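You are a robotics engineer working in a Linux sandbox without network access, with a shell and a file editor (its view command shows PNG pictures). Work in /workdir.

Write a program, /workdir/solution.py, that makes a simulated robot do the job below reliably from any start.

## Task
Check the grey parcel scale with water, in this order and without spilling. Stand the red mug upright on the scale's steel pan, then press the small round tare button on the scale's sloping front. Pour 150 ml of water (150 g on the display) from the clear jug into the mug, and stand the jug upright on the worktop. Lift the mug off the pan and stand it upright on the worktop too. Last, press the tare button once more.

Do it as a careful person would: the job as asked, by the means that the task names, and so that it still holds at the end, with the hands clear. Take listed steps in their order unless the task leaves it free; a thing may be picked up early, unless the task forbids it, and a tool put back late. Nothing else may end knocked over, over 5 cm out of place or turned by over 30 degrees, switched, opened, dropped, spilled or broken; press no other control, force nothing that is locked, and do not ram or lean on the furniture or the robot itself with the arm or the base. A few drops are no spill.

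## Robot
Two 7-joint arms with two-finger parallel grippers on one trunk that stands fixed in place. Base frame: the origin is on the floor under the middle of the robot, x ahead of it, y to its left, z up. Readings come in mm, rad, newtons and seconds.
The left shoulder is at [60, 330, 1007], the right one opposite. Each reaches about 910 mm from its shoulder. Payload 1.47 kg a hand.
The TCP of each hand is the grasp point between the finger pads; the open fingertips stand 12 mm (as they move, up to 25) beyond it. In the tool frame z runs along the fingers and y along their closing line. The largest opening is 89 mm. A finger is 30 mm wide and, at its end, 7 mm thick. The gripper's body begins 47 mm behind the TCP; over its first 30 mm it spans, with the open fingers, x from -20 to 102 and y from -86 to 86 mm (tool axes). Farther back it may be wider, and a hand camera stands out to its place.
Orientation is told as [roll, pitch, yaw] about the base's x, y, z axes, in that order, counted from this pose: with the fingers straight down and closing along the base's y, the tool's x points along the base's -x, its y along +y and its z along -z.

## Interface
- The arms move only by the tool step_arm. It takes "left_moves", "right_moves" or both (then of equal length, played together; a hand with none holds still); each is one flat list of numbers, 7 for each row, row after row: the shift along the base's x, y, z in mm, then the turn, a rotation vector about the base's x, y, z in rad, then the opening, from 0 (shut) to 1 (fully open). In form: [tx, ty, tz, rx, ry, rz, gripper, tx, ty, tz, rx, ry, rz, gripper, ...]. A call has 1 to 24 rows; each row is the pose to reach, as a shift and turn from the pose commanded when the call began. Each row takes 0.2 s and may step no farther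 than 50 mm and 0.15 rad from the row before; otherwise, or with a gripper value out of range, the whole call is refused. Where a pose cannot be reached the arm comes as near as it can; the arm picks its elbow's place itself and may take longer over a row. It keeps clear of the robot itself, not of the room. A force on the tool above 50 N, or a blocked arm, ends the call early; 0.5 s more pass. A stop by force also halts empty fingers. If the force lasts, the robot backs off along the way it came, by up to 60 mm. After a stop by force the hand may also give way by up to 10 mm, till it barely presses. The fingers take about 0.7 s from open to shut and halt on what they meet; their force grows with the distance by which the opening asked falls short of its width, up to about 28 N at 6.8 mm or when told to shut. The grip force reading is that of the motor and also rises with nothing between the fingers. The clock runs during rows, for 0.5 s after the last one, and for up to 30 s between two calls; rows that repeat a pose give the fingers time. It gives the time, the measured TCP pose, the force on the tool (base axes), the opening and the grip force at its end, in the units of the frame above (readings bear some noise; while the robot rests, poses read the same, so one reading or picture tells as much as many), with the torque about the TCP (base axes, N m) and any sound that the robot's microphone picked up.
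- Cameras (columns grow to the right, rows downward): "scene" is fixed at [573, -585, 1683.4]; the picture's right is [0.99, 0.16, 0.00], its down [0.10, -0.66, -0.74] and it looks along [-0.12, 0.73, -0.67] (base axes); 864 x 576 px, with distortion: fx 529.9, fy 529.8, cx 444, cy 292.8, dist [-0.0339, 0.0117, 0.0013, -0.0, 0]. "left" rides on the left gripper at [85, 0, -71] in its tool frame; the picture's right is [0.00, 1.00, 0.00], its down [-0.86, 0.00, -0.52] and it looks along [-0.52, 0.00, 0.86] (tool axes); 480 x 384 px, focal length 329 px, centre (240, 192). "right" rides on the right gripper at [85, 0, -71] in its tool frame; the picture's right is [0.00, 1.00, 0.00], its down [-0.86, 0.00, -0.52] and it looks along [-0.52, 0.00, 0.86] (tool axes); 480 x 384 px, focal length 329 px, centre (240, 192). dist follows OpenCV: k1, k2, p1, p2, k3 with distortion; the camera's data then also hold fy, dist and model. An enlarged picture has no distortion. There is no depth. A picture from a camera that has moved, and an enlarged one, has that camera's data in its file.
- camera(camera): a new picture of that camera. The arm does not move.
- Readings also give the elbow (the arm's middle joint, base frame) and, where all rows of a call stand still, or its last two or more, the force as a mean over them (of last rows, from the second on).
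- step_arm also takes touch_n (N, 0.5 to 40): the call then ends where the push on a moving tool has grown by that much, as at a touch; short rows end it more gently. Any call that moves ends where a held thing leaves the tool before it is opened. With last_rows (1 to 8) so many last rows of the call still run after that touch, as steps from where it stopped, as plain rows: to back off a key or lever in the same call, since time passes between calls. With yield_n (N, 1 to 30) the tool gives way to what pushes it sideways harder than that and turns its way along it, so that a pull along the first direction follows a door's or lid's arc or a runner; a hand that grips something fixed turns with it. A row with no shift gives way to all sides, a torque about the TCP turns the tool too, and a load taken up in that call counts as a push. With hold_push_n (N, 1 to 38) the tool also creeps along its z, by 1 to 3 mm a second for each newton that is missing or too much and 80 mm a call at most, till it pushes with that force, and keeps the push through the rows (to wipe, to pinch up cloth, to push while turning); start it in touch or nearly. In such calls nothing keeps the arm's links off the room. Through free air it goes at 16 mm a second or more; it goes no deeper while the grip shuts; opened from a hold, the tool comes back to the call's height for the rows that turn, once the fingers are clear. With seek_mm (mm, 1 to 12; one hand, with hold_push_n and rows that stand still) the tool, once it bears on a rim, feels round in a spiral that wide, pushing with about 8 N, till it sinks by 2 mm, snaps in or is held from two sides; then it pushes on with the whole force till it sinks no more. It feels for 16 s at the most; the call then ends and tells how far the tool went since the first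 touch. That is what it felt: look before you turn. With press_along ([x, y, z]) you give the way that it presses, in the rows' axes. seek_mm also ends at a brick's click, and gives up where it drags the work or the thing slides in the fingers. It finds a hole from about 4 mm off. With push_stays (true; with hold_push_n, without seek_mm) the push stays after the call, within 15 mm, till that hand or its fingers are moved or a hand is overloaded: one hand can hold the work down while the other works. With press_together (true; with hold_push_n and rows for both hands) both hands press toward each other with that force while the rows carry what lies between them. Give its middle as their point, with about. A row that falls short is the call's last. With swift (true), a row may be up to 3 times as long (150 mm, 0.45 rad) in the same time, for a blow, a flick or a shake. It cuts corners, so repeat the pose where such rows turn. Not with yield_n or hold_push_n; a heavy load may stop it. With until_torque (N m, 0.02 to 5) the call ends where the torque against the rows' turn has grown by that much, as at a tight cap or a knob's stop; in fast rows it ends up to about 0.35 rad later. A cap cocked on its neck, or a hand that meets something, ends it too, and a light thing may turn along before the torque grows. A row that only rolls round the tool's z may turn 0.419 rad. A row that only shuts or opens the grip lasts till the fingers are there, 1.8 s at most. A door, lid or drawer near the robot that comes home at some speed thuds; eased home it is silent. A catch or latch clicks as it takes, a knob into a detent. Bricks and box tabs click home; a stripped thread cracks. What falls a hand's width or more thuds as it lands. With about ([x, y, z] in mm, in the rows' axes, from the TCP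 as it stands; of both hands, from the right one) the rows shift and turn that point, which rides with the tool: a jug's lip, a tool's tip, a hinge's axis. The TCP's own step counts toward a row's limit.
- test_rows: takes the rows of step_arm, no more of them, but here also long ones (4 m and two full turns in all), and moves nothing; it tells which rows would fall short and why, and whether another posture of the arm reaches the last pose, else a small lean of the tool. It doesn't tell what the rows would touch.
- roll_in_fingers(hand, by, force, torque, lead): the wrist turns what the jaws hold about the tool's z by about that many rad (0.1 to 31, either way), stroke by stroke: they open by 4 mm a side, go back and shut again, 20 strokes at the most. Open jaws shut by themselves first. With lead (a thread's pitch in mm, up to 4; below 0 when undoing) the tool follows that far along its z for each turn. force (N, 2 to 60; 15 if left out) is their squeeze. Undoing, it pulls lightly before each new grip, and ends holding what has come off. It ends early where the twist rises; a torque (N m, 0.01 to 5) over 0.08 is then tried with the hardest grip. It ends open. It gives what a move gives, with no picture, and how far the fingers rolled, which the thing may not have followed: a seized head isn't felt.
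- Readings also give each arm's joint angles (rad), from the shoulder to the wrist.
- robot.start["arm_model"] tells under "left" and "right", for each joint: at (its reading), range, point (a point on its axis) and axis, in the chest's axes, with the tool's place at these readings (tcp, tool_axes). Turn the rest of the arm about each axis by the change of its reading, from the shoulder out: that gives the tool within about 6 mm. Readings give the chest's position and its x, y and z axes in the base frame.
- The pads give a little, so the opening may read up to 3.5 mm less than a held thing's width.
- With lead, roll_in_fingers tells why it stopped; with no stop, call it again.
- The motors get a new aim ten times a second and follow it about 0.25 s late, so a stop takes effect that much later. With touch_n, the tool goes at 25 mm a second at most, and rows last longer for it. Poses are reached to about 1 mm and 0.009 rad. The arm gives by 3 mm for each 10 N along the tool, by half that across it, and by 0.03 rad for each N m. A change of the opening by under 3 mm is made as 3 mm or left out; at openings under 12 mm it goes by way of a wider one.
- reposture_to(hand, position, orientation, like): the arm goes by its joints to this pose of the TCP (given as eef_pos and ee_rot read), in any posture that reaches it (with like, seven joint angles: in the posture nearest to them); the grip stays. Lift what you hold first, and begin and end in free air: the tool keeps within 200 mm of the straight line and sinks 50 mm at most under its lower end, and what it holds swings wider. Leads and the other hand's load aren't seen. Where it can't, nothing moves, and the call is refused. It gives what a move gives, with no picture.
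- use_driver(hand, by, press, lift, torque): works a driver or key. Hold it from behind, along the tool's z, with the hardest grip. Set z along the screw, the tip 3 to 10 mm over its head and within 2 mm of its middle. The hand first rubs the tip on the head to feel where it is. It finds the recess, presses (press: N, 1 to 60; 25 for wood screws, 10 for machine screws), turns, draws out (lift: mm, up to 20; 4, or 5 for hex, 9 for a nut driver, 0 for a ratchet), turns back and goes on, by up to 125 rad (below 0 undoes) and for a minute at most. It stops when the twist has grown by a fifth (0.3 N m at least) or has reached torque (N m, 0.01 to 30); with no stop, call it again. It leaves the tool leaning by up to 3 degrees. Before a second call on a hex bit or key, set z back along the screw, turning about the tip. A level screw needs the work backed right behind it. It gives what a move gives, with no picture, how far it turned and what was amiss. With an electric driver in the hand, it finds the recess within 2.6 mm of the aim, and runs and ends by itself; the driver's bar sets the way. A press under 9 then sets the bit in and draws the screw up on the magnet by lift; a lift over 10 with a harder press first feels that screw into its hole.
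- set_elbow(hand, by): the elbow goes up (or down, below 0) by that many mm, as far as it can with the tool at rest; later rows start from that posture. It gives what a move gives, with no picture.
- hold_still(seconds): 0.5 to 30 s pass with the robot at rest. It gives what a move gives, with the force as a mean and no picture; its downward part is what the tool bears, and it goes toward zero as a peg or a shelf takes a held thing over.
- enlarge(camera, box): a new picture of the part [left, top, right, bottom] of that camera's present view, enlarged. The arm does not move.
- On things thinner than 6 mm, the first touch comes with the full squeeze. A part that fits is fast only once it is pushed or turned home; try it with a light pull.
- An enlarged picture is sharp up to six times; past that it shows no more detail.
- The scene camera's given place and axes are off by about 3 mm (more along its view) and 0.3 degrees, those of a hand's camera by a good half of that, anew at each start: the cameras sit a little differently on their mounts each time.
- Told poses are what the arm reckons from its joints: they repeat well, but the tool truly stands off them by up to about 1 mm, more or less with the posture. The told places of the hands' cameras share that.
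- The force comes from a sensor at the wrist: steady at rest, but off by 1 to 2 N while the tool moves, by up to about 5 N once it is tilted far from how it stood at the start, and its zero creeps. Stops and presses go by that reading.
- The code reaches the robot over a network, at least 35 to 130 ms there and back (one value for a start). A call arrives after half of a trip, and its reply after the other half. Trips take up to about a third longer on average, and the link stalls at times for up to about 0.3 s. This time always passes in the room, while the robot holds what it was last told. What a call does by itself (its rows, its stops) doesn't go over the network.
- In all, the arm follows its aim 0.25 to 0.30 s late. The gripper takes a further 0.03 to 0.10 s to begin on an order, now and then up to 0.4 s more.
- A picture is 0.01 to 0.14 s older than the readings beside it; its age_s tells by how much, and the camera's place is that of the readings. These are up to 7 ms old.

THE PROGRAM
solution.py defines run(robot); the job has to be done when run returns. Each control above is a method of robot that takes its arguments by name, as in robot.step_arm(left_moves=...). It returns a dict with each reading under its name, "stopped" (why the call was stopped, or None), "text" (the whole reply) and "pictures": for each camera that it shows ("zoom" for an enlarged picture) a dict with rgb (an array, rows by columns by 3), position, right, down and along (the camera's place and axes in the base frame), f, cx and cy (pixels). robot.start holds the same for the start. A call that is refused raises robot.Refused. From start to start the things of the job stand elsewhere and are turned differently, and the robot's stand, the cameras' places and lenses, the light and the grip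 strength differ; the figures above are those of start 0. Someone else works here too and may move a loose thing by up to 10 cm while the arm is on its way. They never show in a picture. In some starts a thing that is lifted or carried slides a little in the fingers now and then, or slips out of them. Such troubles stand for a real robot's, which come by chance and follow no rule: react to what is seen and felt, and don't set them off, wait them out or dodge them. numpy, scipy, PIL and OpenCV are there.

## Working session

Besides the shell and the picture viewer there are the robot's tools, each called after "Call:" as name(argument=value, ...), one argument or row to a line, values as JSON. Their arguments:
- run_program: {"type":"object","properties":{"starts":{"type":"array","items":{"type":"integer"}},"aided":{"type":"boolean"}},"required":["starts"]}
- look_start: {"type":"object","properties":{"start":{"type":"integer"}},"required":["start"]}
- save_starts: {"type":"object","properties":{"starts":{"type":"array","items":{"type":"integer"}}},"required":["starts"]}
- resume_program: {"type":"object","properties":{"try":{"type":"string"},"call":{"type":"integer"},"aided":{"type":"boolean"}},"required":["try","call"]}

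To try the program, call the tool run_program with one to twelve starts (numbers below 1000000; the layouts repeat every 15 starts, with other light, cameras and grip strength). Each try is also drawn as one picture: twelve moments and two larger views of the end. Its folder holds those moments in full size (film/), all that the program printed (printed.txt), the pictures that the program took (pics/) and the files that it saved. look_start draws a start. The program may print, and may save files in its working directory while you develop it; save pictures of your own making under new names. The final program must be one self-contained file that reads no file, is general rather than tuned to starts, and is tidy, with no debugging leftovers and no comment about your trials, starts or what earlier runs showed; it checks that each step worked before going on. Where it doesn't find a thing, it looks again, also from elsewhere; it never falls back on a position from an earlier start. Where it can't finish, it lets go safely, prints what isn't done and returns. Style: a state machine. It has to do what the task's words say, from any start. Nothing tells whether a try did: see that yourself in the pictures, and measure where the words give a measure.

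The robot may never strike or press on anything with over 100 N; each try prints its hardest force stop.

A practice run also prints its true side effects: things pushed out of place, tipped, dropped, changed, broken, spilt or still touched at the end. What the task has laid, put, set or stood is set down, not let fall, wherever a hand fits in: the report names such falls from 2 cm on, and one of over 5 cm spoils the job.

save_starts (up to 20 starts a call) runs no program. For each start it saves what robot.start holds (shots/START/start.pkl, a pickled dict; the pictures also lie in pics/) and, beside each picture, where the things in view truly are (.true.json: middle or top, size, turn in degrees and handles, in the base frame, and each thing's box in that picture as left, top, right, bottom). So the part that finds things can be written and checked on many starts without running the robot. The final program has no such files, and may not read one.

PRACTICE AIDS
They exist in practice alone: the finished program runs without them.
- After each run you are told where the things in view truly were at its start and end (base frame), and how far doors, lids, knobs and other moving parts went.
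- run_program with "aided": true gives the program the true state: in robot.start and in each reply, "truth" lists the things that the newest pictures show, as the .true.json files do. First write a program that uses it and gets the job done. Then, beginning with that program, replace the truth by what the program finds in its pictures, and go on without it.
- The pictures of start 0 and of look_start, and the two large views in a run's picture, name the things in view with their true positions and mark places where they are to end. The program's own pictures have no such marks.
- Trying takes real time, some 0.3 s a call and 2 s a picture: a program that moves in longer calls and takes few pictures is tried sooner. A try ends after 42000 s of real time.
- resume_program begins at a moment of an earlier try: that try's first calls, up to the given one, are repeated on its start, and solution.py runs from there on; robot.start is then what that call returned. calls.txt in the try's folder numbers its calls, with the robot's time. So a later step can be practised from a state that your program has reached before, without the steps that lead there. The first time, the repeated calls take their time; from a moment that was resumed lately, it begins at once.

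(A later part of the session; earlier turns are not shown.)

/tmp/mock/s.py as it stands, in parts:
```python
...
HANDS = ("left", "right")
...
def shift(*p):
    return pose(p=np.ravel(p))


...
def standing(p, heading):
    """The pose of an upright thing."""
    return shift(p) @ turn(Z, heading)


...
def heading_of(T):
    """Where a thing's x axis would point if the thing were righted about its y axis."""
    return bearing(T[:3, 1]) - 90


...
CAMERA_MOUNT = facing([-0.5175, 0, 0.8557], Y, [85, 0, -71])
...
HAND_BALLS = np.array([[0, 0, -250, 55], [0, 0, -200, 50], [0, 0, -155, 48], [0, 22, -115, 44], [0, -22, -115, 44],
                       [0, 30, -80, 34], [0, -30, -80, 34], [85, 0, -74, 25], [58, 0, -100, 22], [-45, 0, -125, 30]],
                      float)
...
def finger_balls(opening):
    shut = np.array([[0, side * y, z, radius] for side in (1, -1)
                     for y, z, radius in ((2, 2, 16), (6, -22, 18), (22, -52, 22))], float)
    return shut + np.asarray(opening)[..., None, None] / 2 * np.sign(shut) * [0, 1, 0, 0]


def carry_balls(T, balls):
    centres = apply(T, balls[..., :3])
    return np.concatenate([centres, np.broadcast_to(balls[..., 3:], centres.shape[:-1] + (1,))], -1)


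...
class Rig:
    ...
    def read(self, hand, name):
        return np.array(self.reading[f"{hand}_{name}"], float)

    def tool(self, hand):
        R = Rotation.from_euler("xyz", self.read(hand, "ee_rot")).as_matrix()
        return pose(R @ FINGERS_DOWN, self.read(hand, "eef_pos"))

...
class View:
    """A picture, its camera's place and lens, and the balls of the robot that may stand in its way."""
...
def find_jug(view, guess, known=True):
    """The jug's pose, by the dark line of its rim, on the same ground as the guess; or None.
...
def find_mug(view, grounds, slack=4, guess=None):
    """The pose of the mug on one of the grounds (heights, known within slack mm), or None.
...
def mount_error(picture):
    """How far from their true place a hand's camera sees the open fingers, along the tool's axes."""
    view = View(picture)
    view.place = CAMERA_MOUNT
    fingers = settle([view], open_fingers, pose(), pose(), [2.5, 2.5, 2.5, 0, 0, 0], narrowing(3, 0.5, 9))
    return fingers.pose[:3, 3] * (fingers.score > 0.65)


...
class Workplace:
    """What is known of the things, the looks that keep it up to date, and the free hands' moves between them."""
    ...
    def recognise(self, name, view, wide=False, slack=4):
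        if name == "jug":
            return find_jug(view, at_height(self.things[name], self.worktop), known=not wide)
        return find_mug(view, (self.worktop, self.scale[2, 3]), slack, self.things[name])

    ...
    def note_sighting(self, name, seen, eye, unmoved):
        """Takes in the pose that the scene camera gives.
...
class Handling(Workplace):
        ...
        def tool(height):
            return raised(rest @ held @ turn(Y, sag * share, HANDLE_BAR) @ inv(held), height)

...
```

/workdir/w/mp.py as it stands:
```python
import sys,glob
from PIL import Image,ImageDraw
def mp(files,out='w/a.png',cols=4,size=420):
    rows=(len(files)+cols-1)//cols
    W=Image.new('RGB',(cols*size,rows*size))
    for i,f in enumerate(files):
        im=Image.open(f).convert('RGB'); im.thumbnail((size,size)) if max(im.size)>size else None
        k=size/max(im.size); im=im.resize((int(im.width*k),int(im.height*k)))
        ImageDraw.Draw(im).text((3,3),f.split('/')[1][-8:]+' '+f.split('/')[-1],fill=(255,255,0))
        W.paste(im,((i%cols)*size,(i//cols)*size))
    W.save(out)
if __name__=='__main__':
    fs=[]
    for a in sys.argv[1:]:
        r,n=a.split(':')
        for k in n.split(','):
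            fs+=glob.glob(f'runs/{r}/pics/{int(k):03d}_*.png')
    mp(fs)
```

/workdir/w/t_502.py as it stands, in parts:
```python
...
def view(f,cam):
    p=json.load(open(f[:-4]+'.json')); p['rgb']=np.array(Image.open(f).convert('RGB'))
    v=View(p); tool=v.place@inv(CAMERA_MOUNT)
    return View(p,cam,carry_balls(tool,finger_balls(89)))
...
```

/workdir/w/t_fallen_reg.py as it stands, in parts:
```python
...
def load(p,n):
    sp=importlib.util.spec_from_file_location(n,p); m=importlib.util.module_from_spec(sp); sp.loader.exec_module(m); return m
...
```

```bash
cd /workdir && cat src/k_eyes.py src/j_mug.py && cat w/t_515b.py && ls runs | tail -12 && cat runs/046*515*/printed.txt
```

```text
# ---------------------------------------------------------------- the cameras

# The outline of a fully open finger as the hand's camera sees it, in the tool's frame.
FINGER_EDGES = [stroke(a, b, 7) for a, b in (
    ((-14.6, -44.5, -14.5), (-15, -44.5, 9)), ((-12, -44.5, 10.2), (11, -44.5, 10.5)),
    ((12.3, -47, 13.3), (12.3, -53.5, 13.3)), ((12.3, -54.2, 12), (12.3, -54.2, -3)),
    ((12.3, -55.3, -7), (12.3, -54.7, -23)))]


def open_fingers(eye):
    return [Curve(points, "dark at left") for edge in FINGER_EDGES for points in (edge, edge[::-1] * [1, -1, 1])]


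def mount_error(picture):
    """How far from their true place a hand's camera sees the open fingers, along the tool's axes."""
    view = View(picture)
    view.place = CAMERA_MOUNT
    fingers = settle([view], open_fingers, pose(), pose(), [2.5, 2.5, 2.5, 0, 0, 0], narrowing(3, 0.5, 9))
    return fingers.pose[:3, 3] * (fingers.score > 0.65)


class Eyes:
    """Chooses cameras and takes their pictures, with the cameras' places corrected for how they sit on their mounts."""

    def __init__(self, rig):
        self.rig, self.first = rig, rig.robot.start["pictures"]
        self.mount_errors = {hand: mount_error(self.first[hand]) for hand in HANDS}
        self.scene_error = np.zeros(3)      # learnt from things that a hand's camera has seen as well

    def wrap_picture(self, camera, picture, blinds=()):
        balls = [self.rig.balls(hand) for hand in HANDS if hand != camera]
        if camera in HANDS:
            balls.append(carry_balls(self.rig.tool(camera), finger_balls(self.rig.width(camera))))
        view = View(picture, camera, np.vstack([*balls, *blinds]))
        error = self.rig.tool(camera)[:3, :3] @ self.mount_errors[camera] if camera in HANDS else self.scene_error
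        view.place = shift(-error) @ view.place
        return view

    def outlook(self, camera, blinds=()):
        """What a camera would have in view just now; no picture is taken."""
        view = self.wrap_picture(camera, self.first[camera], blinds)
        if camera in HANDS:
            view.place = self.rig.tool(camera) @ CAMERA_MOUNT
        return view

    def picture(self, camera, middle=None, radius=0, blinds=()):
        """A new picture, enlarged on the ball round middle."""
        view = self.outlook(camera)
        part = 1 if middle is None else max(2 * radius * view.pixels_per_mm(middle) / view.size[1], 1 / 6)
        if part > 0.8:
            return self.wrap_picture(camera, self.rig.photograph(camera), blinds)
        size = np.ceil(view.size * part)
        corner = np.clip(np.round(view.project(middle) - size / 2), 0, view.size - size)
        box = [int(v) for v in (*corner, *(corner + size))]
        return self.wrap_picture(camera, self.rig.photograph(camera, box), blinds)

    def pictures(self, points, radius, least=0.4, cameras=CAMERAS, blinds=()):
        """Pictures from the cameras that see enough of the points, best first, each taken only when asked for."""
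        middle = points.mean(0)
        shares = {camera: self.outlook(camera, blinds).sees(points, spare=-8).mean() for camera in cameras}
        near = {camera: min(self.outlook(camera).pixels_per_mm(middle), 1.0) for camera in cameras}
        for camera in sorted(cameras, key=lambda c: -shares[c] ** 2 * near[c]):
            if shares[camera] >= least:
                yield self.picture(camera, middle, radius, blinds)

    def grams(self, camera, scale):
        return read_display(self.picture(camera, apply(scale, WINDOW), 65), scale)




# ---------------------------------------------------------------- finding the mug

MUG_HANDLE = np.array([[x, 0, z] for x, z in ((46, 78), (52, 83), (60, 82), (68, 75), (73, 62), (71, 47), (64, 33),
                                              (54, 23), (46, 18))], float)


def middle_height(tilt):
    """How high the middle of a tilted mug is over the ground."""
    return MUG_MIDDLE[2] * abs(np.cos(np.radians(tilt))) + MUG_RADIUS * np.sin(np.radians(tilt))


def mug_body(eye):
    """The white mouth in its red rim, and the outline of as much of the red wall as the eye sees."""
    curves, out = [], np.hypot(*eye[:2])
    mouth_seen = (eye[2] - MUG_HEIGHT) / norm(eye - MUG_HEIGHT * Z)
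    if mouth_seen > 0.05:
        curves += [Curve(circle(MUG_RADIUS - 1, MUG_HEIGHT, 28), sign, weight * min(mouth_seen / 0.3, 1))
                   for sign, weight in (("red rim at right", 1), ("white at left", 0.4))]
    if out > MUG_RADIUS:
        near, half = bearing(eye), np.degrees(np.arccos(MUG_RADIUS / out))
        across = np.linspace(-0.8, 0.8, 9) * half
        outline = [apply(turn(Z, near + k * half), stroke([MUG_RADIUS, 0, a], [MUG_RADIUS, 0, b], 7))
                   for k, a, b in ((1, 0, MUG_HEIGHT), (-1, MUG_HEIGHT, 0))]
        outline += [arc(MUG_RADIUS - 1.5, 3, near + across if eye[2] > 0 else near + 180 - across),
                    arc(MUG_RADIUS - 1, MUG_HEIGHT, near - across)]
        weight = min(3 * (out - MUG_RADIUS) / norm(eye - MUG_MIDDLE), 1)
        curves += [Curve(points, "red at left", weight) for points in outline]
    return curves


def with_handle(view, fit, guess):
    """The fit, turned about its axis till the handle lies on red beside the body, or shows in relief before it."""
    body, middle = fit.pose, apply(fit.pose, MUG_MIDDLE)
    turned = variants(body, body, np.outer(np.arange(0, 360, 4), [0, 0, 0, 0, 0, 1]))
    points = apply(turned, MUG_HANDLE)
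    rays = points[..., None, :] + np.linspace(-130, 130, 26)[:, None] * unit(points - view.eye)[..., None, :]
    rays = apply(inv(body), rays) - MUG_MIDDLE
    in_body = (np.hypot(rays[..., 0], rays[..., 1]) < MUG_RADIUS + 3) & (np.abs(rays[..., 2]) < MUG_MIDDLE[2] + 3)
    seen = ~in_body[..., :13].any(-1) & view.sees(points.reshape(-1, 3), spare=-8).reshape(points.shape[:2])
    pixels, mm = view.project(points), view.pixels_per_mm(middle)
    red, around = (view.sample("redness", pixels, blur * mm) for blur in (1.5, 9))
    across = mm * unit(np.gradient(pixels, axis=1)[..., ::-1] * [1, -1] + 1e-9)
    shades, reds = (np.array([view.sample(layer, pixels + k * across, 1.5 * mm) for k in (-10, -3, 3, 10)])
                    for layer in ("brightness", "redness"))
    relief = np.tanh(np.abs(shades[[0, 3]] - shades[[1, 2]]).min(0) / 0.2) * reds[[0, 3]].min(0)
    score = (seen * np.where(in_body.any(-1), 0.6 * relief - 0.07, red - np.maximum(around, 0.25))).mean(1)
    # The handle can't be in the ground, and that of a lying mug rolls down to it.
    score -= points[..., 2].min(1) < middle[2] - middle_height(lean_of(body))
    score -= 0.15 * (lean_of(body) > 84) * np.abs(turned[:, 2, 0] + 0.42)
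    if guess is not None:
        unmoved = norm(body[:3, 3] - guess[:3, 3]) < 12
        score += (0.08 if unmoved else 0.02) * turned[:, :3, 0] @ guess[:3, 0]
    score = (np.roll(score, 1) + score + np.roll(score, -1)) / 3
    return Fit(turned[score.argmax()], fit.score + 0.2 * score.max(), fit.share)


def red_patches(view):
    """The rays through the middles of the largest red patches."""
    red = cv2.morphologyEx((view.layer("redness") > 0.5).astype(np.uint8), cv2.MORPH_CLOSE, np.ones((5, 5)))
    hulls = [cv2.convexHull(c) for c in cv2.findContours(red, cv2.RETR_EXTERNAL, cv2.CHAIN_APPROX_SIMPLE)[0]]
    hulls = sorted((hull for hull in hulls if cv2.contourArea(hull) > 100), key=cv2.contourArea)
    return [view.ray(cv2.minAreaRect(hull)[0]) for hull in hulls[-3:]]


def fit_mug(view, start, slack, reach=50):
    """The mug's body within reach mm of the pose start and about slack mm of its height.

    A fallen mug may point elsewhere than the start does, and one that leans on something may have any tilt.
    """
    fallen, leaning = has_fallen(start), has_fallen(start) and abs(lean_of(start) - 90) > 5
    frame, slack = standing(apply(start, MUG_MIDDLE), bearing(start[:3, 2])), slack + 6 * leaning
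    extent = [reach, reach, 0, 0, 15 * leaning, 15 * fallen]
    offset = scatter([view], mug_body, start, frame, extent, reach ** 2 // 3, 5, 1, MUG_MIDDLE)[0]
    return settle([view], mug_body, start, frame, [4, 4, slack, 0, 8 * leaning, 8 * fallen], narrowing(5, 1.5, 10),
                  [FREE, FREE, slack, 1, FREE, FREE], offset)


def find_mug(view, grounds, slack=4, guess=None):
    """The pose of the mug on one of the grounds (heights, known within slack mm), or None.

    With a guess at its pose, it is also looked for lying and leaning, unless it is seen to stand there.
    """
    def starts(tilt, azimuths):
        for ray, ground, azimuth in itertools.product(red_patches(view), grounds, azimuths):
            middle = view.eye + ray * (ground + middle_height(tilt) + 5 - view.eye[2]) / min(ray[2], -0.1) - 5 * Z
            yield standing(middle, azimuth) @ turn(Y, tilt) @ shift(-MUG_MIDDLE)

    fits = [fit_mug(view, start, slack) for start in starts(0, [0])]
    if guess is not None:
        fits += [fit_mug(view, guess, slack, reach) for reach in (20, 110)]
        in_place = [fit for fit in fits if not has_fallen(fit.pose) and norm((fit.pose - guess)[:3, 3]) < 6]
        if not best_fit(fits, 0.7 if has_fallen(guess) else 0.55) and not best_fit(in_place, 0.38):
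            fits += [fit_mug(view, start, slack) for tilt in (90, 50) for start in starts(tilt, range(0, 360, 30))]
    fits = [fit for fit in fits if fit.score > 0.36 and not has_fallen(fit.pose)
            or fit.score > 0.55 and fit.share > 0.6 and lean_of(fit.pose) > 25]
    best = best_fit([with_handle(view, fit, guess) for fit in fits], 0)
    return best and best.pose


import sys,glob,types; sys.path.insert(0,'w'); sys.path.insert(0,'.')
from t_502 import *
def pic(f):
    p=json.load(open(f[:-4]+'.json')); p['rgb']=np.array(Image.open(f).convert('RGB')); return p
def replay(run,seq,g):
    W=Workplace.__new__(Workplace); W.things={'mug':g}; W.measured=set(); W.sightings={}; W.eyes=types.SimpleNamespace(scene_error=np.zeros(3))
    ME={h:mount_error(pic(f'runs/{run}/pics/000_{h}.png')) for h in HANDS}
    for n in seq:
        f=glob.glob(f'runs/{run}/pics/{abs(n):03d}_*.png')[0]; c=f[:-4].split('_')[-1]; before=W.things['mug']; extra=''
        if c=='zoom':
            v=View(pic(f),'scene'); v.place=shift(-W.eyes.scene_error)@v.place
            W.note_sighting('mug',find_mug(v,(910.4,1013.4),4,before),v.eye,n<0)
        else:
            v=view(f,c); tool=v.place@inv(CAMERA_MOUNT); v.place=shift(-tool[:3,:3]@ME[c])@v.place
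            W.things['mug']=find_mug(v,(910.4,1013.4),4,before); W.measured={'mug'}
            extra='grasp heading %.0f handle in tool %s'%(wrap(bearing(np.cross(tool[:3,1],Z))-heading_of(W.things['mug'])),apply(inv(tool)@W.things['mug'],MUG_HANDLE[2:5])[:,:2].ravel())
        print(n,c,W.things['mug'][:3,3],'shift %.1f'%norm((W.things['mug']-before)[:3,3]),'measured' if W.measured else 'SCENE WINS',W.eyes.scene_error,extra)
replay('046_start515',(8,-9,-21,25,31,35,38,41,44,-45,50,53,56,59,-60,65,68,71,74,-75,80,83,86),standing([565,-51,910],14))
replay('046_start518',(23,26,30,35,38),standing([607,-57,910],-154))
044_start510
044_start511
045_start512
045_start513
045_start514
045_start517
046_start515
046_start516
046_start518
046_start519
046_start520
046_start529
taking the mug: the mug has been moved
taking the mug: the mug has been moved
taking the mug: the mug has been moved
taking the mug: the mug has been moved
taking the mug: the mug has been moved
taking the mug: the mug has been moved
taking the mug: the mug has been moved
Not done: taking the mug, and the steps after it.
```

```bash
cd /workdir && sed -n 255,300p src/m_job.py; cat runs/046_start515/calls.txt | cut -c1-140 | sed -n 1,100p
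```

```text
                return self.way
        raise NoWay(f"neither arm has a way to {purpose}")

    def draw_back(self):
        hand, retreat = self.busy, self.retreat
        self.busy, self.retreat = None, None
        stopped = self.rig.follow(hand, [retreat @ self.rig.aim[hand]], mm=15)
        if stopped and stopped != OUT_OF_REACH:
            raise Trouble(f"the {hand} hand can't draw back: {stopped}")

    def close_in(self, name):
        """Brings the open fingers round the thing, with a look before each stage and before they shut."""
        way, planned = self.way, self.things[name]
        if not self.glance(name, least=0.15):
            if not self.inspect(name):
                raise Trouble(f"the {name} isn't where it was")
            self.park(other(way.hand))
        self.confirm("jug" if name == "mug" else "mug")
        take, round_ = way.take, name == "mug" and not has_fallen(planned)
        for distance in (50, 0, None):
            seen = self.things[name]
            turned = turned_by(planned, seen)
            better = (shift(apply(seen, MUG_MIDDLE)) @ turn(Z, 0 if round_ else turned)
                      @ shift(-apply(planned, MUG_MIDDLE)) @ way.take)
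            if (norm(better[:3, 3] - take[:3, 3]) > (8 if distance is None else 12)
                    or np.degrees(norm(step_between(planned, seen)[1])) > (16 if round_ else 11)):
                raise Trouble(f"the {name} has been moved")
            if distance is not None:
                take, self.retreat = better, shift(-(STAND_OFF - distance) * better[:3, 2])
                self.rig.move(way.hand, [back_off(take, distance)], mm=8, touch_n=6)
                if not has_fallen(planned):
                    self.glance(name, least=0.25)
        return take

    def pick_up(self, name, least_weight):
        """Takes and lifts the thing, and returns its weight."""
        hand = self.busy
        self.unladen = self.rig.borne(hand)
        take = self.close_in(name)
        self.rig.grip(hand, 0)
        if not self.holds():
            raise Trouble(f"the fingers have missed the {name}")
        self.load, self.held, self.trail = name, self.way.held, [take]
        del self.things[name]
        self.carry([raised(take, 15), *self.way.legs["lift"].poses[name == "jug":]], mm=10, degrees=2)
        weight = self.rig.borne(hand) - self.unladen
1 3.9 s step_arm
2 7.7 s step_arm
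3 7.7 s camera
4 8.7 s enlarge
5 9.1 s camera
6 13.9 s step_arm
7 13.9 s camera
8 14.3 s enlarge
9 14.7 s camera
10 14.8 s camera
11 19.4 s step_arm
12 23.7 s step_arm
13 23.8 s camera
14 26.3 s step_arm
15 26.4 s camera
16 26.6 s enlarge
17 26.8 s camera
18 27.1 s enlarge
19 34.8 s step_arm
20 35.9 s hold_still
21 36.0 s camera
22 36.4 s enlarge
23 39.4 s step_arm
24 39.5 s camera
25 41.6 s step_arm
26 41.7 s enlarge
27 47.8 s step_arm
28 48.8 s hold_still
29 48.9 s camera
30 49.3 s enlarge
31 52.1 s step_arm
32 52.2 s camera
33 55.3 s step_arm
34 55.3 s enlarge
35 58.0 s step_arm
36 60.0 s step_arm
37 60.1 s camera
38 60.5 s enlarge
39 66.5 s step_arm
40 67.6 s hold_still
41 67.7 s camera
42 68.1 s enlarge
43 70.9 s step_arm
44 71.0 s camera
45 74.1 s step_arm
46 74.1 s enlarge
47 76.9 s step_arm
48 78.9 s step_arm
49 79.0 s camera
50 79.4 s enlarge
51 85.4 s step_arm
52 86.5 s hold_still
53 86.5 s camera
54 87.0 s enlarge
55 89.8 s step_arm
56 89.8 s camera
57 93.1 s step_arm
58 93.2 s enlarge
59 95.9 s step_arm
60 98.0 s step_arm
61 98.0 s camera
62 98.4 s enlarge
63 104.5 s step_arm
64 105.6 s hold_still
65 105.7 s camera
66 106.1 s enlarge
67 108.9 s step_arm
68 108.9 s camera
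69 112.1 s step_arm
70 112.1 s enlarge
71 114.8 s step_arm
72 116.8 s step_arm
73 116.9 s camera
74 117.3 s enlarge
75 123.7 s step_arm
76 124.9 s hold_still
77 124.9 s camera
78 125.3 s enlarge
79 128.1 s step_arm
80 128.1 s camera
81 131.2 s step_arm
82 131.3 s enlarge
83 134.0 s step_arm
84 136.0 s step_arm
85 136.1 s camera
86 136.5 s enlarge
87 142.6 s step_arm
88 143.7 s hold_still
89 143.8 s camera
90 144.2 s enlarge
91 147.0 s step_arm
92 147.0 s camera
93 150.2 s step_arm
94 150.3 s enlarge
95 153.0 s step_arm
```

```bash
cd /workdir && timeout 300 python3 w/t_515b.py; cat w/t_502.py | head -30; ls runs/046_start515 runs/046_start515/pics | head -90
```

```text
8 right [566.2 -52.2 909.5] shift 1.8 measured [0. 0. 0.] grasp heading -14 handle in tool [ -93.8   10.8  -99.3   12.8 -100.4   14.1]
-9 zoom [566.2 -52.2 909.5] shift 0.0 measured [-1.8  2.8  0. ] 
-21 zoom [566.2 -52.2 909.5] shift 0.0 measured [-1.7  3.   0. ] 
25 left [564.9 -50.8 909.5] shift 1.9 measured [-1.7  3.   0. ] grasp heading 144 handle in tool [ 40.4 -34.9  40.  -39.6  33.7 -42.5]
31 zoom [487.7   7.3 909.5] shift 96.7 SCENE WINS [-1.7  3.   0. ] 
35 left [486.1   8.8 912.7] shift 3.9 measured [-1.7  3.   0. ] grasp heading 144 handle in tool [ 43.4 -33.4  43.  -38.1  36.7 -40.9]
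38 left [486.8   9.1 912.6] shift 0.8 measured [-1.7  3.   0. ] grasp heading 144 handle in tool [ 42.4 -35.4  42.1 -40.   35.7 -42.9]
41 zoom [486.8   9.1 912.6] shift 0.0 measured [ 2.3 -3.1  0. ] 
44 left [486.5   8.5 909.9] shift 2.7 measured [ 2.3 -3.1  0. ] grasp heading 146 handle in tool [-20.2 -39.2 -21.3 -43.7 -28.6 -46.5]
-45 zoom [486.5   8.5 909.9] shift 0.0 measured [-0.4  1.4  0. ] 
50 left [486.7   8.9 912.7] shift 2.8 measured [-0.4  1.4  0. ] grasp heading 142 handle in tool [ 41.3 -37.7  40.8 -42.7  34.3 -45.8]
53 left [486.7   8.9 912.6] shift 0.1 measured [-0.4  1.4  0. ] grasp heading 142 handle in tool [ 39.5 -36.9  38.9 -41.8  32.5 -44.9]
56 zoom [486.7   8.9 912.6] shift 0.0 measured [ 2.3 -3.   0. ] 
59 left [486.5   8.5 909.7] shift 3.0 measured [ 2.3 -3.   0. ] grasp heading 146 handle in tool [-19.9 -39.3 -21.  -43.8 -28.3 -46.6]
-60 zoom [486.5   8.5 909.7] shift 0.0 measured [-0.6  1.8  0. ] 
65 left [486.8   8.7 912.3] shift 2.6 measured [-0.6  1.8  0. ] grasp heading 142 handle in tool [ 41.8 -36.8  41.3 -41.8  34.9 -44.9]
68 left [486.7   8.9 912.6] shift 0.4 measured [-0.6  1.8  0. ] grasp heading 142 handle in tool [ 39.5 -36.7  39.  -41.7  32.6 -44.8]
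71 zoom [486.7   8.9 912.6] shift 0.0 measured [ 2.4 -2.9  0. ] 
74 left [486.6   8.6 909.7] shift 2.9 measured [ 2.4 -2.9  0. ] grasp heading 146 handle in tool [-21.1 -40.2 -22.2 -44.7 -29.6 -47.5]
-75 zoom [486.6   8.6 909.7] shift 0.0 measured [-0.7  1.7  0. ] 
80 left [486.5   8.9 912.6] shift 3.0 measured [-0.7  1.7  0. ] grasp heading 142 handle in tool [ 41.  -36.9  40.5 -41.8  34.1 -44.9]
83 left [486.7   9.  912.6] shift 0.2 measured [-0.7  1.7  0. ] grasp heading 142 handle in tool [ 39.6 -36.6  39.1 -41.5  32.7 -44.6]
86 zoom [486.7   9.  912.6] shift 0.0 measured [ 2.4 -2.9  0. ] 
23 left [605.4 -57.3 909.7] shift 1.6 measured [0. 0. 0.] grasp heading -62 handle in tool [-28.2  51.9 -34.   59.  -40.2  63.4]
26 left [606.1 -57.1 912.2] shift 2.6 measured [0. 0. 0.] grasp heading -62 handle in tool [-23.4  53.4 -29.2  60.4 -35.5  64.8]
30 left [605.5 -56.1 912.4] shift 1.1 measured [0. 0. 0.] grasp heading -60 handle in tool [-26.7  51.8 -32.7  58.7 -39.2  63.1]
35 left [605.4 -56.7 909.7] shift 2.8 measured [0. 0. 0.] grasp heading -44 handle in tool [-37.9  44.2 -45.5  49.8 -52.9  53.4]
38 left [605.9 -56.1 912.2] shift 2.6 measured [0. 0. 0.] grasp heading -44 handle in tool [-35.8  42.8 -43.4  48.4 -50.8  51.9]
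import sys,json,glob; sys.path.insert(0,'.')
import numpy as np
from PIL import Image
from solution import *
np.set_printoptions(precision=1,suppress=True)
def view(f,cam):
    p=json.load(open(f[:-4]+'.json')); p['rgb']=np.array(Image.open(f).convert('RGB'))
    v=View(p); tool=v.place@inv(CAMERA_MOUNT)
    return View(p,cam,carry_balls(tool,finger_balls(89)))
if __name__=='__main__':
    g=standing([560,352,1013],130)
    for f in sorted(glob.glob('runs/043_start502/pics/*_left.png')):
        n=int(f.split('/')[-1][:3])
        if 240<n<312:
            s=find_mug(view(f,'left'),(910.4,1013.4),4,g)
            print(n,None if s is None else (s[:3,3],round(heading_of(s)))); g=g if s is None else s
runs/046_start515:
calls.txt
film
film.png
pics
printed.txt
solution.py

runs/046_start515/pics:
000_left.json
000_left.png
000_right.json
000_right.png
000_scene.json
000_scene.png
004_scene.json
004_scene.png
005_zoom.json
005_zoom.png
006_scene.json
006_scene.png
008_right.json
008_right.png
009_zoom.json
009_zoom.png
011_scene.json
011_scene.png
012_scene.json
012_scene.png
016_left.json
016_left.png
018_left.json
018_left.png
019_zoom.json
019_zoom.png
020_left.json
020_left.png
021_zoom.json
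021_zoom.png
025_left.json
025_left.png
026_zoom.json
026_zoom.png
028_left.json
028_left.png
031_zoom.json
031_zoom.png
035_left.json
035_left.png
036_zoom.json
036_zoom.png
038_left.json
038_left.png
041_zoom.json
041_zoom.png
044_left.json
044_left.png
045_zoom.json
045_zoom.png
050_left.json
050_left.png
051_zoom.json
051_zoom.png
053_left.json
053_left.png
056_zoom.json
056_zoom.png
059_left.json
059_left.png
060_zoom.json
060_zoom.png
065_left.json
065_left.png
066_zoom.json
066_zoom.png
068_left.json
068_left.png
071_zoom.json
071_zoom.png
074_left.json
074_left.png
075_zoom.json
075_zoom.png
080_left.json
080_left.png
081_zoom.json
081_zoom.png
083_left.json
083_left.png
086_zoom.json
```

```bash
cd /workdir && grep -n "def balls" -A22 src/c_arm.py | head -60; grep -n "def balls" -A8 src/e_rig.py; grep -n "^HAND_BALLS\|^def finger_balls\|^def hand_balls" -A6 src/*.py | head -50; cat src/f_view.py | head -60
```

```text
99:    def balls(self, q):
100-        """Tool poses, and balls that cover the links from the upper arm to the hand's body."""
101-        T, points, axes = self.forward(q)
102-        shoulder, top, elbow, wrist = points[:, 1], points[:, 2], points[:, 3], points[:, 4]
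103-        heel = wrist - axes[:, 4] * ((wrist - elbow) * axes[:, 4]).sum(1, keepdims=True)
104-        side2, side4, side6 = (self.mirror * axes[:, i] for i in (1, 3, 5))
105-        links = [(shoulder + 0.35 * (top - shoulder) + 30 * side2, 72), (shoulder + 0.7 * (top - shoulder), 58),
106-                 (elbow + 35 * side4, 66), (elbow - 55 * side4, 66)]
107-        links += [(heel + k * (wrist - heel) + a * side4 + b * side6, r) for k, a, b, r in (
108-            (0.1, -25, 0, 62), (0.3, 0, 0, 52), (0.5, 0, 0, 50), (0.68, 0, -35, 50), (0.85, 0, -58, 48),
109-            (1, 0, -58, 52), (1, 0, 10, 56))]
110-        links = np.stack([np.column_stack([c, np.full(len(c), r)]) for c, r in links], 1)
111-        return T, np.concatenate([links, carry_balls(T, HAND_BALLS)], 1)
112-
113-
114-def box_gap(p, low, high):
115-    d = np.maximum(np.asarray(low) - p, p - np.asarray(high))
116-    return norm(np.maximum(d, 0), axis=-1) + np.minimum(d.max(-1), 0)
117-
118-
119-def thing_gap(name, p):
120-    """Distance of points, given in its own frame, from the mug or the jug."""
121-    low_radius, top_radius, height, handle_low, handle_high = {
28:    def balls(self, hand):
29-        T, body = self.arms[hand].balls(self.joints(hand))
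30-        return np.vstack([self.arms[hand].column, body[0], carry_balls(T[0], finger_balls(self.width(hand)))])
31-
32-    def wait(self, seconds):
33-        self.reading = self.robot.hold_still(seconds=seconds)
34-
35-    def photograph(self, camera, box=None):
36-        reply = self.robot.enlarge(camera=camera, box=box) if box else self.robot.camera(camera=camera)
src/c_arm.py:6:HAND_BALLS = np.array([[0, 0, -250, 55], [0, 0, -200, 50], [0, 0, -155, 48], [0, 22, -115, 44], [0, -22, -115, 44],
src/c_arm.py-7-                       [0, 30, -80, 34], [0, -30, -80, 34], [85, 0, -74, 25], [58, 0, -100, 22], [-45, 0, -125, 30]],
src/c_arm.py-8-                      float)
src/c_arm.py-9-BALLS = {
src/c_arm.py-10-    "mug": np.array([[*p, 20] for h in (19, 77) for p in circle(24, h, 6)] + [[60, 0, 55, 24]], float),
src/c_arm.py-11-    "jug": np.array([[*p, 25] for r, h in ((38, 23), (38, 70), (32, 125), (30, 188)) for p in circle(r, h, 8)]
src/c_arm.py-12-                    + [[-52, 0, 202, 12], [90, 0, 160, 26], [90, 0, 100, 26]], float)}
--
src/c_arm.py:18:def finger_balls(opening):
src/c_arm.py-19-    shut = np.array([[0, side * y, z, radius] for side in (1, -1)
src/c_arm.py-20-                     for y, z, radius in ((2, 2, 16), (6, -22, 18), (22, -52, 22))], float)
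src/c_arm.py-21-    return shut + np.asarray(opening)[..., None, None] / 2 * np.sign(shut) * [0, 1, 0, 0]
src/c_arm.py-22-
src/c_arm.py-23-
src/c_arm.py-24-def carry_balls(T, balls):
# ---------------------------------------------------------------- pictures

class View:
    """A picture, its camera's place and lens, and the balls of the robot that may stand in its way."""

    def __init__(self, picture, camera=None, blinds=np.zeros((0, 4))):
        self.camera, self.rgb, self.blinds = camera, picture["rgb"], blinds
        self.place = pose(np.column_stack([picture["right"], picture["down"], picture["along"]]), picture["position"])
        self.focal = np.array([picture["f"], picture.get("fy", picture["f"])])
        self.centre = np.array([picture["cx"], picture["cy"]])
        self.distortion = picture.get("dist")
        self.size = np.array(self.rgb.shape[1::-1])
        self.layers = {}

    @property
    def eye(self):
        return self.place[:3, 3]

    def project(self, points):
        """Pixels of points in the base frame; what lies behind the camera lands far outside the picture."""
        p = (points - self.eye) @ self.place[:3, :3]
        xy = np.where(p[..., 2:] > 20, np.clip(p[..., :2] / np.maximum(p[..., 2:], 20), -2, 2), -2)
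        if self.distortion is not None:
            k1, k2, p1, p2, k3 = self.distortion
            r2 = (xy ** 2).sum(-1, keepdims=True)
            xy = xy * (1 + r2 * (k1 + r2 * (k2 + r2 * k3)) + 2 * (xy @ [p2, p1])[..., None]) + r2 * [p2, p1]
        return xy * self.focal + self.centre

    def ray(self, pixel):
        xy = (np.asarray(pixel, float) - self.centre) / self.focal
        if self.distortion is not None:
            xy = cv2.undistortPoints(xy.reshape(1, 1, 2), np.eye(3), np.asarray(self.distortion)).ravel()
        return unit(self.place[:3, :3] @ [*xy, 1])

    def pixels_per_mm(self, point):
        return self.focal[0] / max((point - self.eye) @ self.place[:3, 2], 20)

    def contains(self, pixels, margin=0):
        return np.all((pixels > margin) & (pixels < self.size - margin), -1)

    def sees(self, points, spare=0):
        """Which of the points lie in the picture, with no part of the robot before them."""
        rays, centres = points - self.eye, self.blinds[:, :3] - self.eye
        along = np.clip(rays @ centres.T / (rays ** 2).sum(1, keepdims=True), 0, 1)
        passing = norm(along[..., None] * rays[:, None] - centres, axis=-1)
        return self.contains(self.project(points), 3) & np.all(passing > self.blinds[:, 3] + spare, 1)

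    def layer(self, kind, blur=0):
        """One measure of the picture's colours, blurred by about that many pixels."""
        blur = blur and 1.4 ** round(np.log(blur) / np.log(1.4))
        if (kind, blur) not in self.layers:
            r, g, b = np.moveaxis(self.rgb.astype(np.float32), -1, 0)
            if blur:
                layer = cv2.GaussianBlur(self.layer(kind), (0, 0), blur)
            elif kind == "brightness":
                layer = np.log((r + g + b) / 3 + 25)
            elif kind == "warmth":
                layer = (r - g) / (r + g + 30)
            elif kind == "redness":
                layer = np.clip(((r - np.maximum(g, b)) / (r + 12) - 0.42) / 0.16, 0, 1)
```

View /workdir/runs/046_start515/pics/056_zoom.png

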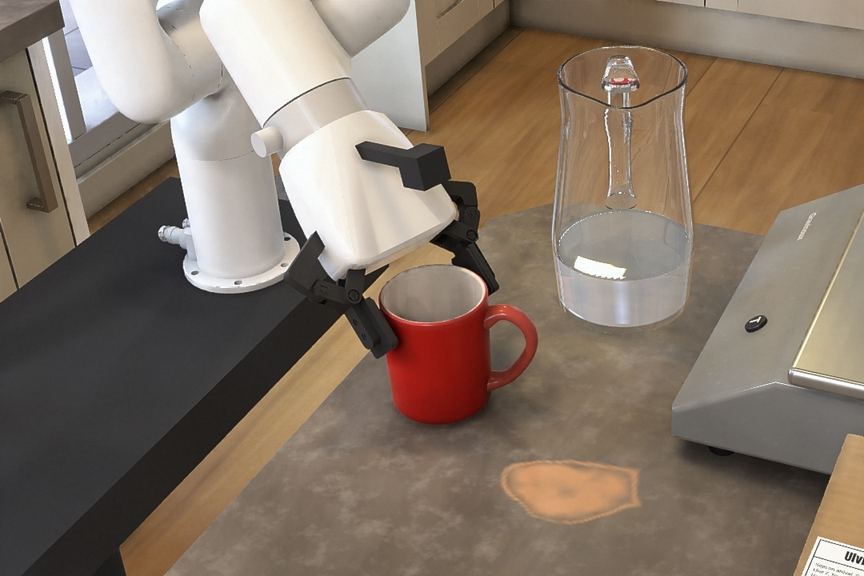

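```bash
cd /workdir && cat > w/t_515c.py <<'EOF'
import sys,glob,types; sys.path.insert(0,'w'); sys.path.insert(0,'.')
from t_502 import *
def pic(f):
    p=json.load(open(f[:-4]+'.json')); p['rgb']=np.array(Image.open(f).convert('RGB')); return p
def replay(run,seq,g,last):
    W=Workplace.__new__(Workplace); W.things={'mug':g}; W.measured=set(); W.sightings={}; W.eyes=types.SimpleNamespace(scene_error=np.zeros(3))
    ME={h:mount_error(pic(f'runs/{run}/pics/000_{h}.png')) for h in HANDS}
    for n in seq:
        f=glob.glob(f'runs/{run}/pics/{abs(n):03d}_*.png')[0]; c=f[:-4].split('_')[-1]; before=W.things['mug']; e0=W.eyes.scene_error.copy()
        if c=='zoom':
            bl=np.zeros((0,4))
            if n in last:
                T=tool@shift(0,0,50); bl=np.vstack([carry_balls(T,HAND_BALLS),carry_balls(T,finger_balls(89))])
            v=View(pic(f),'scene',bl); v.place=shift(-W.eyes.scene_error)@v.place
            W.note_sighting('mug',find_mug(v,(909.5,1013.4),4,before),v.eye,n<0)
        else:
            v=view(f,c); tool=v.place@inv(CAMERA_MOUNT); v.place=shift(-tool[:3,:3]@ME[c])@v.place
            W.things['mug']=find_mug(v,(909.5,1013.4),4,before); W.measured={'mug'}
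        print(n,c,W.things['mug'][:3,3],'shift %.1f'%norm((W.things['mug']-before)[:3,3]),'head %.0f'%heading_of(W.things['mug']),'measured' if W.measured else 'SCENE WINS',W.eyes.scene_error,'d %.1f'%norm(W.eyes.scene_error-e0))
replay('046_start515',(8,-9,-21,25,31,35,38,41,44,-45,50,53,56,59,-60,65,68,71,74,-75,80,83,86),standing([565,-51,910],14),(41,56,71,86))
EOF
timeout 300 python3 w/t_515c.py; grep -n "def grounded" -A10 src/*.py; cat runs/046_start515/pics/056_zoom.json
```

```text
8 right [566.2 -52.2 909.5] shift 1.8 head 14 measured [0. 0. 0.] d 0.0
-9 zoom [566.2 -52.2 909.5] shift 0.0 head 14 measured [-1.8  2.8  0. ] d 3.3
-21 zoom [566.2 -52.2 909.5] shift 0.0 head 14 measured [-1.6  2.9  0. ] d 0.1
25 left [564.9 -50.8 909.5] shift 1.9 head 14 measured [-1.6  2.9  0. ] d 0.0
31 zoom [487.7   7.4 909.5] shift 96.7 head 14 SCENE WINS [-1.6  2.9  0. ] d 0.0
35 left [486.3   8.7 912.5] shift 3.5 head 14 measured [-1.6  2.9  0. ] d 0.0
38 left [486.8   9.1 912.6] shift 0.6 head 14 measured [-1.6  2.9  0. ] d 0.0
41 zoom [486.8   9.1 912.6] shift 0.0 head 14 measured [ 2.2 -3.1  0. ] d 7.1
44 left [486.6   8.5 909.6] shift 3.0 head 16 measured [ 2.2 -3.1  0. ] d 0.0
-45 zoom [486.6   8.5 909.6] shift 0.0 head 16 measured [-0.8  1.9  0. ] d 5.9
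50 left [486.7   8.9 912.6] shift 3.1 head 16 measured [-0.8  1.9  0. ] d 0.0
53 left [486.8   8.9 912.6] shift 0.1 head 16 measured [-0.8  1.9  0. ] d 0.0
56 zoom [486.8   8.9 912.6] shift 0.0 head 16 measured [ 2.3 -3.   0. ] d 5.8
59 left [486.6   8.5 909.5] shift 3.2 head 16 measured [ 2.3 -3.   0. ] d 0.0
-60 zoom [486.6   8.5 909.5] shift 0.0 head 16 measured [-0.8  2.1  0. ] d 5.9
65 left [486.6   8.8 912.7] shift 3.3 head 16 measured [-0.8  2.1  0. ] d 0.0
68 left [486.7   9.  912.6] shift 0.3 head 16 measured [-0.8  2.1  0. ] d 0.0
71 zoom [486.7   9.  912.6] shift 0.0 head 16 measured [ 2.3 -3.   0. ] d 6.0
74 left [486.7   8.6 909.5] shift 3.1 head 16 measured [ 2.3 -3.   0. ] d 0.0
-75 zoom [486.7   8.6 909.5] shift 0.0 head 16 measured [-1.  2.  0.] d 6.0
80 left [486.5   9.  912.7] shift 3.3 head 16 measured [-1.  2.  0.] d 0.0
83 left [487.4   8.3 910.8] shift 2.2 head 16 measured [-1.  2.  0.] d 0.0
86 zoom [487.4   8.3 910.8] shift 0.0 head 16 measured [ 0.2 -0.1  0. ] d 2.5
src/h_fit.py:83:def grounded(thing, mark, eye, ground):
src/h_fit.py-84-    """The pose, slid along the sight of its point mark till it stands on the ground, which tells its distance best."""
src/h_fit.py-85-    sight = apply(thing, mark) - eye
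src/h_fit.py-86-    return shift(sight * (ground - thing[2, 3]) / min(sight[2], -norm(sight) / 3)) @ thing
src/h_fit.py-87-
src/h_fit.py-88-
src/h_fit.py-89-def narrowing(first, last, rounds):
src/h_fit.py-90-    return np.geomspace(first, last, rounds)
src/h_fit.py-91-
src/h_fit.py-92-
src/h_fit.py-93-def best_fit(fits, least_score, least_share=0.3):
{"position": [920.7, -727.8, 1578.6], "right": [0.9357, 0.3527, 0.0], "down": [0.1872, -0.4966, -0.8476], "along": [-0.2989, 0.7931, -0.5307], "f": 1386.8, "cx": 631.9, "cy": 241.3, "age_s": 0.093}
```

```bash
cd /workdir && cat > w/t_515c.py <<'EOF'
import sys,glob,types; sys.path.insert(0,'w'); sys.path.insert(0,'.')
from t_502 import *
def pic(f):
    p=json.load(open(f[:-4]+'.json')); p['rgb']=np.array(Image.open(f).convert('RGB')); return p
def replay(run,seq,g,last,jugs):
    W=Workplace.__new__(Workplace); W.things={'mug':g}; W.measured=set(); W.sightings={}; W.eyes=types.SimpleNamespace(scene_error=np.zeros(3))
    W.worktop=909.5; W.scale=shift(0,0,1013)
    ME={h:mount_error(pic(f'runs/{run}/pics/000_{h}.png')) for h in HANDS}
    for n in seq:
        name='jug' if abs(n) in jugs else 'mug'
        f=glob.glob(f'runs/{run}/pics/{abs(n):03d}_*.png')[0]; c=f[:-4].split('_')[-1]; e0=W.eyes.scene_error.copy()
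        if c=='scene':
            v=View(pic(f),'scene'); v.place=shift(-W.eyes.scene_error)@v.place
            W.things['jug']=find_jug(v,shift(560,100,909.5),known=False); print(n,'jug',W.things['jug'][:3,3]); continue
        before=W.things[name]
        if c=='zoom':
            bl=np.zeros((0,4))
            if n in last:
                T=tool@shift(0,0,50); bl=np.vstack([carry_balls(T,HAND_BALLS),carry_balls(T,finger_balls(89))])
            v=View(pic(f),'scene',bl); v.place=shift(-W.eyes.scene_error)@v.place
            W.note_sighting(name,W.recognise(name,v),v.eye,n<0)
        else:
            v=view(f,c); tool=v.place@inv(CAMERA_MOUNT); v.place=shift(-tool[:3,:3]@ME[c])@v.place
            s=W.recognise(name,v)
            if s is None: print(n,'none'); continue
            W.things[name]=s; W.measured|={name}
        print(n,c,name,W.things[name][:3,3],'shift %.1f'%norm((W.things[name]-before)[:3,3]),'measured' if name in W.measured else 'SCENE WINS',W.eyes.scene_error,'d %.1f'%norm(W.eyes.scene_error-e0))
replay('046_start515',(8,-9,12,16,18,-19,-21,25,26,31,35,36,38,41,44,-45,50,51,53,56,59,-60,65,66,68,71),standing([565,-51,910],14),(41,56,71,86),(12,16,18,19,26,36,51,66))
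EOF
timeout 400 python3 w/t_515c.py
```

```text
8 right mug [566.2 -52.2 909.5] shift 1.8 measured [0. 0. 0.] d 0.0
-9 zoom mug [566.2 -52.2 909.5] shift 0.0 measured [-1.8  2.8  0. ] d 3.3Traceback (most recent call last):
  File "/workdir/w/t_515c.py", line 28, in <module>
    replay('046_start515',(8,-9,12,16,18,-19,-21,25,26,31,35,36,38,41,44,-45,50,51,53,56,59,-60,65,66,68,71),standing([565,-51,910],14),(41,56,71,86),(12,16,18,19,26,36,51,66))
    ~~~~~~^^^^^^^^^^^^^^^^^^^^^^^^^^^^^^^^^^^^^^^^^^^^^^^^^^^^^^^^^^^^^^^^^^^^^^^^^^^^^^^^^^^^^^^^^^^^^^^^^^^^^^^^^^^^^^^^^^^^^^^^^^^^^^^^^^^^^^^^^^^^^^^^^^^^^^^^^^^^^^^^^^^^^^
  File "/workdir/w/t_515c.py", line 14, in replay
    W.things['jug']=find_jug(v,shift(560,100,909.5),known=False); print(n,'jug',W.things['jug'][:3,3]); continue
                                                                                ~~~~~~~~~~~~~~~^^^^^^
TypeError: 'NoneType' object is not subscriptable
```

```bash
cd /workdir && cat src/i_jug.py | sed -n 25,67p; python3 w/mp.py 046_start515:16,18,19,26,36,51
```

```text
    With known, the guess is where the jug was last. Near there it keeps its heading if drops hide the spout's line.
    """
    views, slack, reach = [view], [FREE, FREE, 5, 1, 1, FREE], 130 if known else 420
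    # A part of the rim tells no more than that the jug is still where it was.
    part = settle(views, jug_rim, guess, guess, [3, 3, 3, 0, 0, 0], narrowing(4, 2.5, 7), [3, 3, 3, 1, 1, 1])
    if known and part.score > 0.45 and 0.12 < part.share < 0.6 and norm((part.pose - guess)[:3, 3]) < 9:
        return guess
    fits, spoutless, tries = [], [], min(reach ** 2 // 3, 30000)
    for offset in scatter(views, jug_ring, guess, guess, [reach, reach, 0, 0, 0, 0], tries, 5, reach // 30, MOUTH):
        ring = settle(views, jug_ring, guess, guess, [2, 2, 2, 0, 0, 0], narrowing(5, 3, 3), slack, offset).pose
        ring = grounded(ring, MOUTH, view.eye, guess[2, 3])
        unmoved = known and norm((ring - guess)[:3, 3]) < 35
        turned = variants(ring, ring, np.outer(np.arange(0, 360, 4), [0, 0, 0, 0, 0, 1]))
        spouts = [agreement(views, jug_spout, T, T[None], 3.5, hide=False)[0][0] for T in turned]
        jug = turned[np.argmax(spouts + 0.08 * unmoved * turned[:, :3, 0] @ guess[:3, 0])]
        fit = settle(views, jug_rim, jug, jug, [2, 2, 3, 0, 0, 3], narrowing(4, 2.5, 7), slack)
        score, share = agreement(views, jug_spout, fit.pose, fit.pose[None], 2.5)
        if score[0] > 0.35 and share > 0.5 and fit.score * fit.share > 0.36:
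            fits.append(fit)
        elif unmoved:
            spoutless.append(settle(views, jug_rim, ring, ring, [2, 2, 3, 0, 0, 0], narrowing(4, 2.5, 7), slack))
    best = best_fit(fits, 0.42, 0.55) or best_fit(spoutless, 0.44, 0.75)
    return best and best.pose


def squareness(jug, eye):
    """How squarely (up to 1) an eye looks into the jug's mouth. Through the glass, the rim can't be made out."""
    return unit(eye - apply(jug, MOUTH)) @ jug[:3, 2]


def tilted_rim(eye):
    """The rim of a tilted jug is dark or catches the light."""
    return [Curve(JUG_RIM, "line")]


def find_held_jug(view, guess):
    """The pose of the jug in the fingers, which it may have sagged and slid in; or None."""
    frame, views, slack = guess @ shift(HANDLE_BAR), [view], [2, 6, 5, 5, 5, 5]
    offsets = scatter(views, tilted_rim, guess, frame, [3, 12, 10, 8, 8, 8], 3000, 4, 3, LIP)
    fits = [settle(views, tilted_rim, guess, frame, [1, 2, 2, 1.2, 1.2, 1.2], narrowing(4, 2.2, 9), slack, offset)
            for offset in (np.zeros(6), *offsets)]
    best = best_fit(fits, 0.56, 0.5)
    return best and best.pose
```

View /workdir/w/a.png

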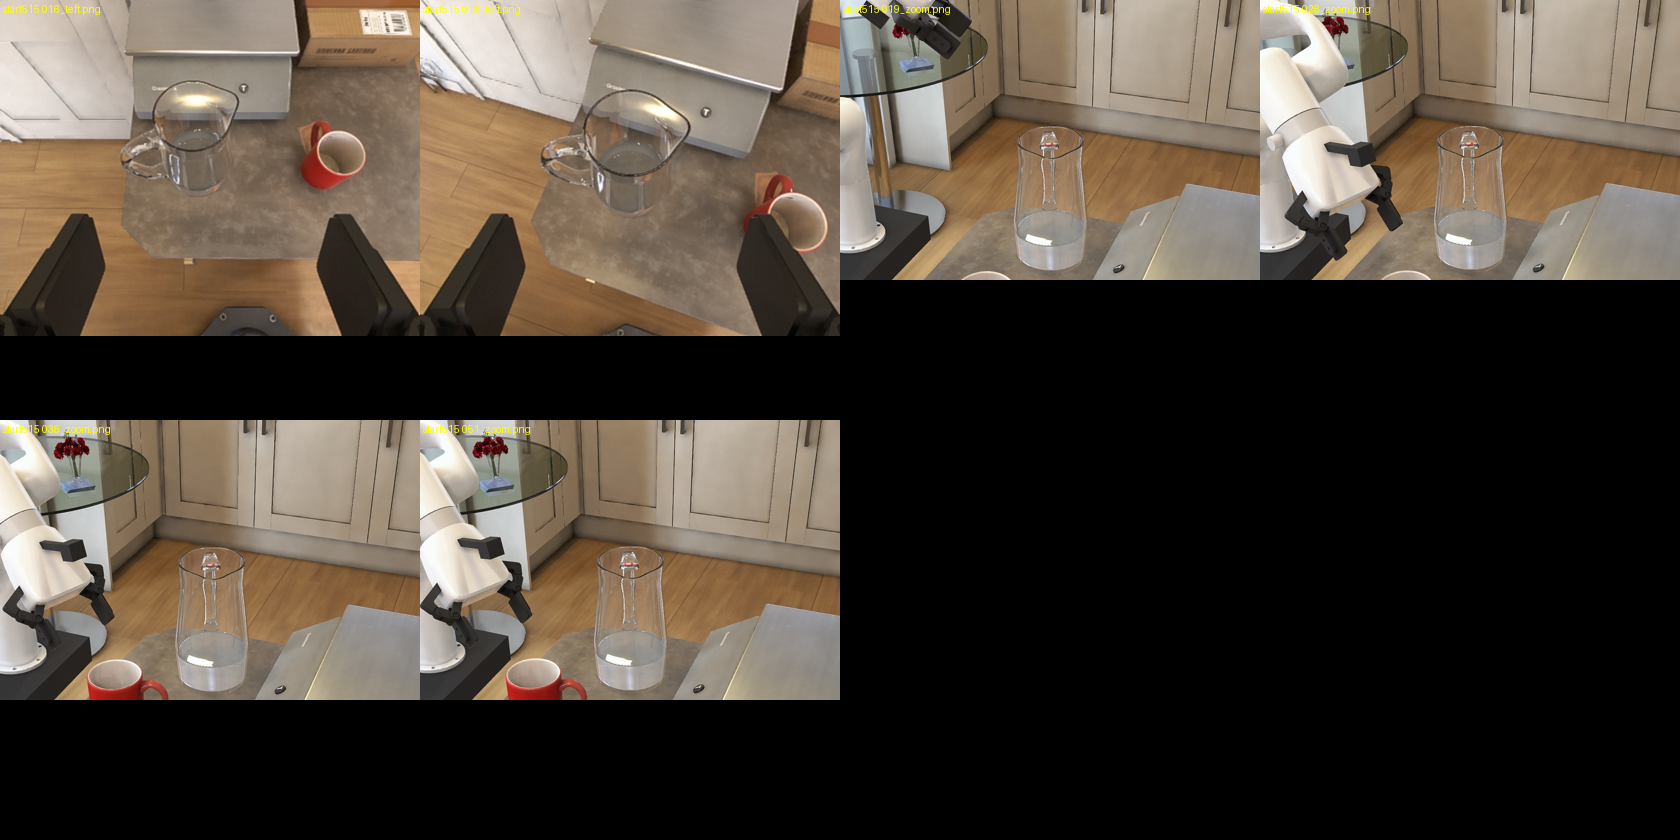

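```bash
cd /workdir && python3 - <<'EOF'
s=open('w/t_515c.py').read()
s=s.replace("""        if c=='scene':
            v=View(pic(f),'scene'); v.place=shift(-W.eyes.scene_error)@v.place
""","""        if n==16:
            v=view(f,c)
""").replace("(8,-9,12,16,","(8,-9,16,")
open('w/t_515c.py','w').write(s)
EOF
timeout 400 python3 w/t_515c.py
```

```text
8 right mug [566.2 -52.2 909.5] shift 1.8 measured [0. 0. 0.] d 0.0
-9 zoom mug [566.2 -52.2 909.5] shift 0.0 measured [-1.8  2.8  0. ] d 3.3
16 jug [568.6 181.8 910.5]
18 left jug [568.9 183.2 909.5] shift 1.7 measured [-1.8  2.8  0. ] d 0.0
-19 zoom jug [568.9 183.2 909.5] shift 0.0 measured [-0.6  4.6  0. ] d 2.1
-21 zoom mug [566.2 -52.2 909.5] shift 0.0 measured [-1.6  2.9  0. ] d 2.0
25 left mug [564.9 -50.8 909.5] shift 1.9 measured [-1.6  2.9  0. ] d 0.0
26 zoom jug [568.9 183.2 909.5] shift 0.0 measured [-0.8  4.4  0. ] d 1.8
31 zoom mug [486.8   5.9 909.5] shift 96.5 SCENE WINS [-0.8  4.4  0. ] d 0.0
35 left mug [486.1   8.8 912.8] shift 4.5 measured [-0.8  4.4  0. ] d 0.0Traceback (most recent call last):
  File "/workdir/w/t_515c.py", line 28, in <module>
    replay('046_start515',(8,-9,16,18,-19,-21,25,26,31,35,36,38,41,44,-45,50,51,53,56,59,-60,65,66,68,71),standing([565,-51,910],14),(41,56,71,86),(12,16,18,19,26,36,51,66))
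    ~~~~~~^^^^^^^^^^^^^^^^^^^^^^^^^^^^^^^^^^^^^^^^^^^^^^^^^^^^^^^^^^^^^^^^^^^^^^^^^^^^^^^^^^^^^^^^^^^^^^^^^^^^^^^^^^^^^^^^^^^^^^^^^^^^^^^^^^^^^^^^^^^^^^^^^^^^^^^^^^^^^^^^^^^
  File "/workdir/w/t_515c.py", line 21, in replay
    W.note_sighting(name,W.recognise(name,v),v.eye,n<0)
    ~~~~~~~~~~~~~~~^^^^^^^^^^^^^^^^^^^^^^^^^^^^^^^^^^^^
  File "/workdir/solution.py", line 1491, in note_sighting
    if abs(seen[2, 3] - known[2, 3]) < 25 and not has_fallen(seen) and not has_fallen(known):
           ~~~~^^^^^^
TypeError: 'NoneType' object is not subscriptable
```

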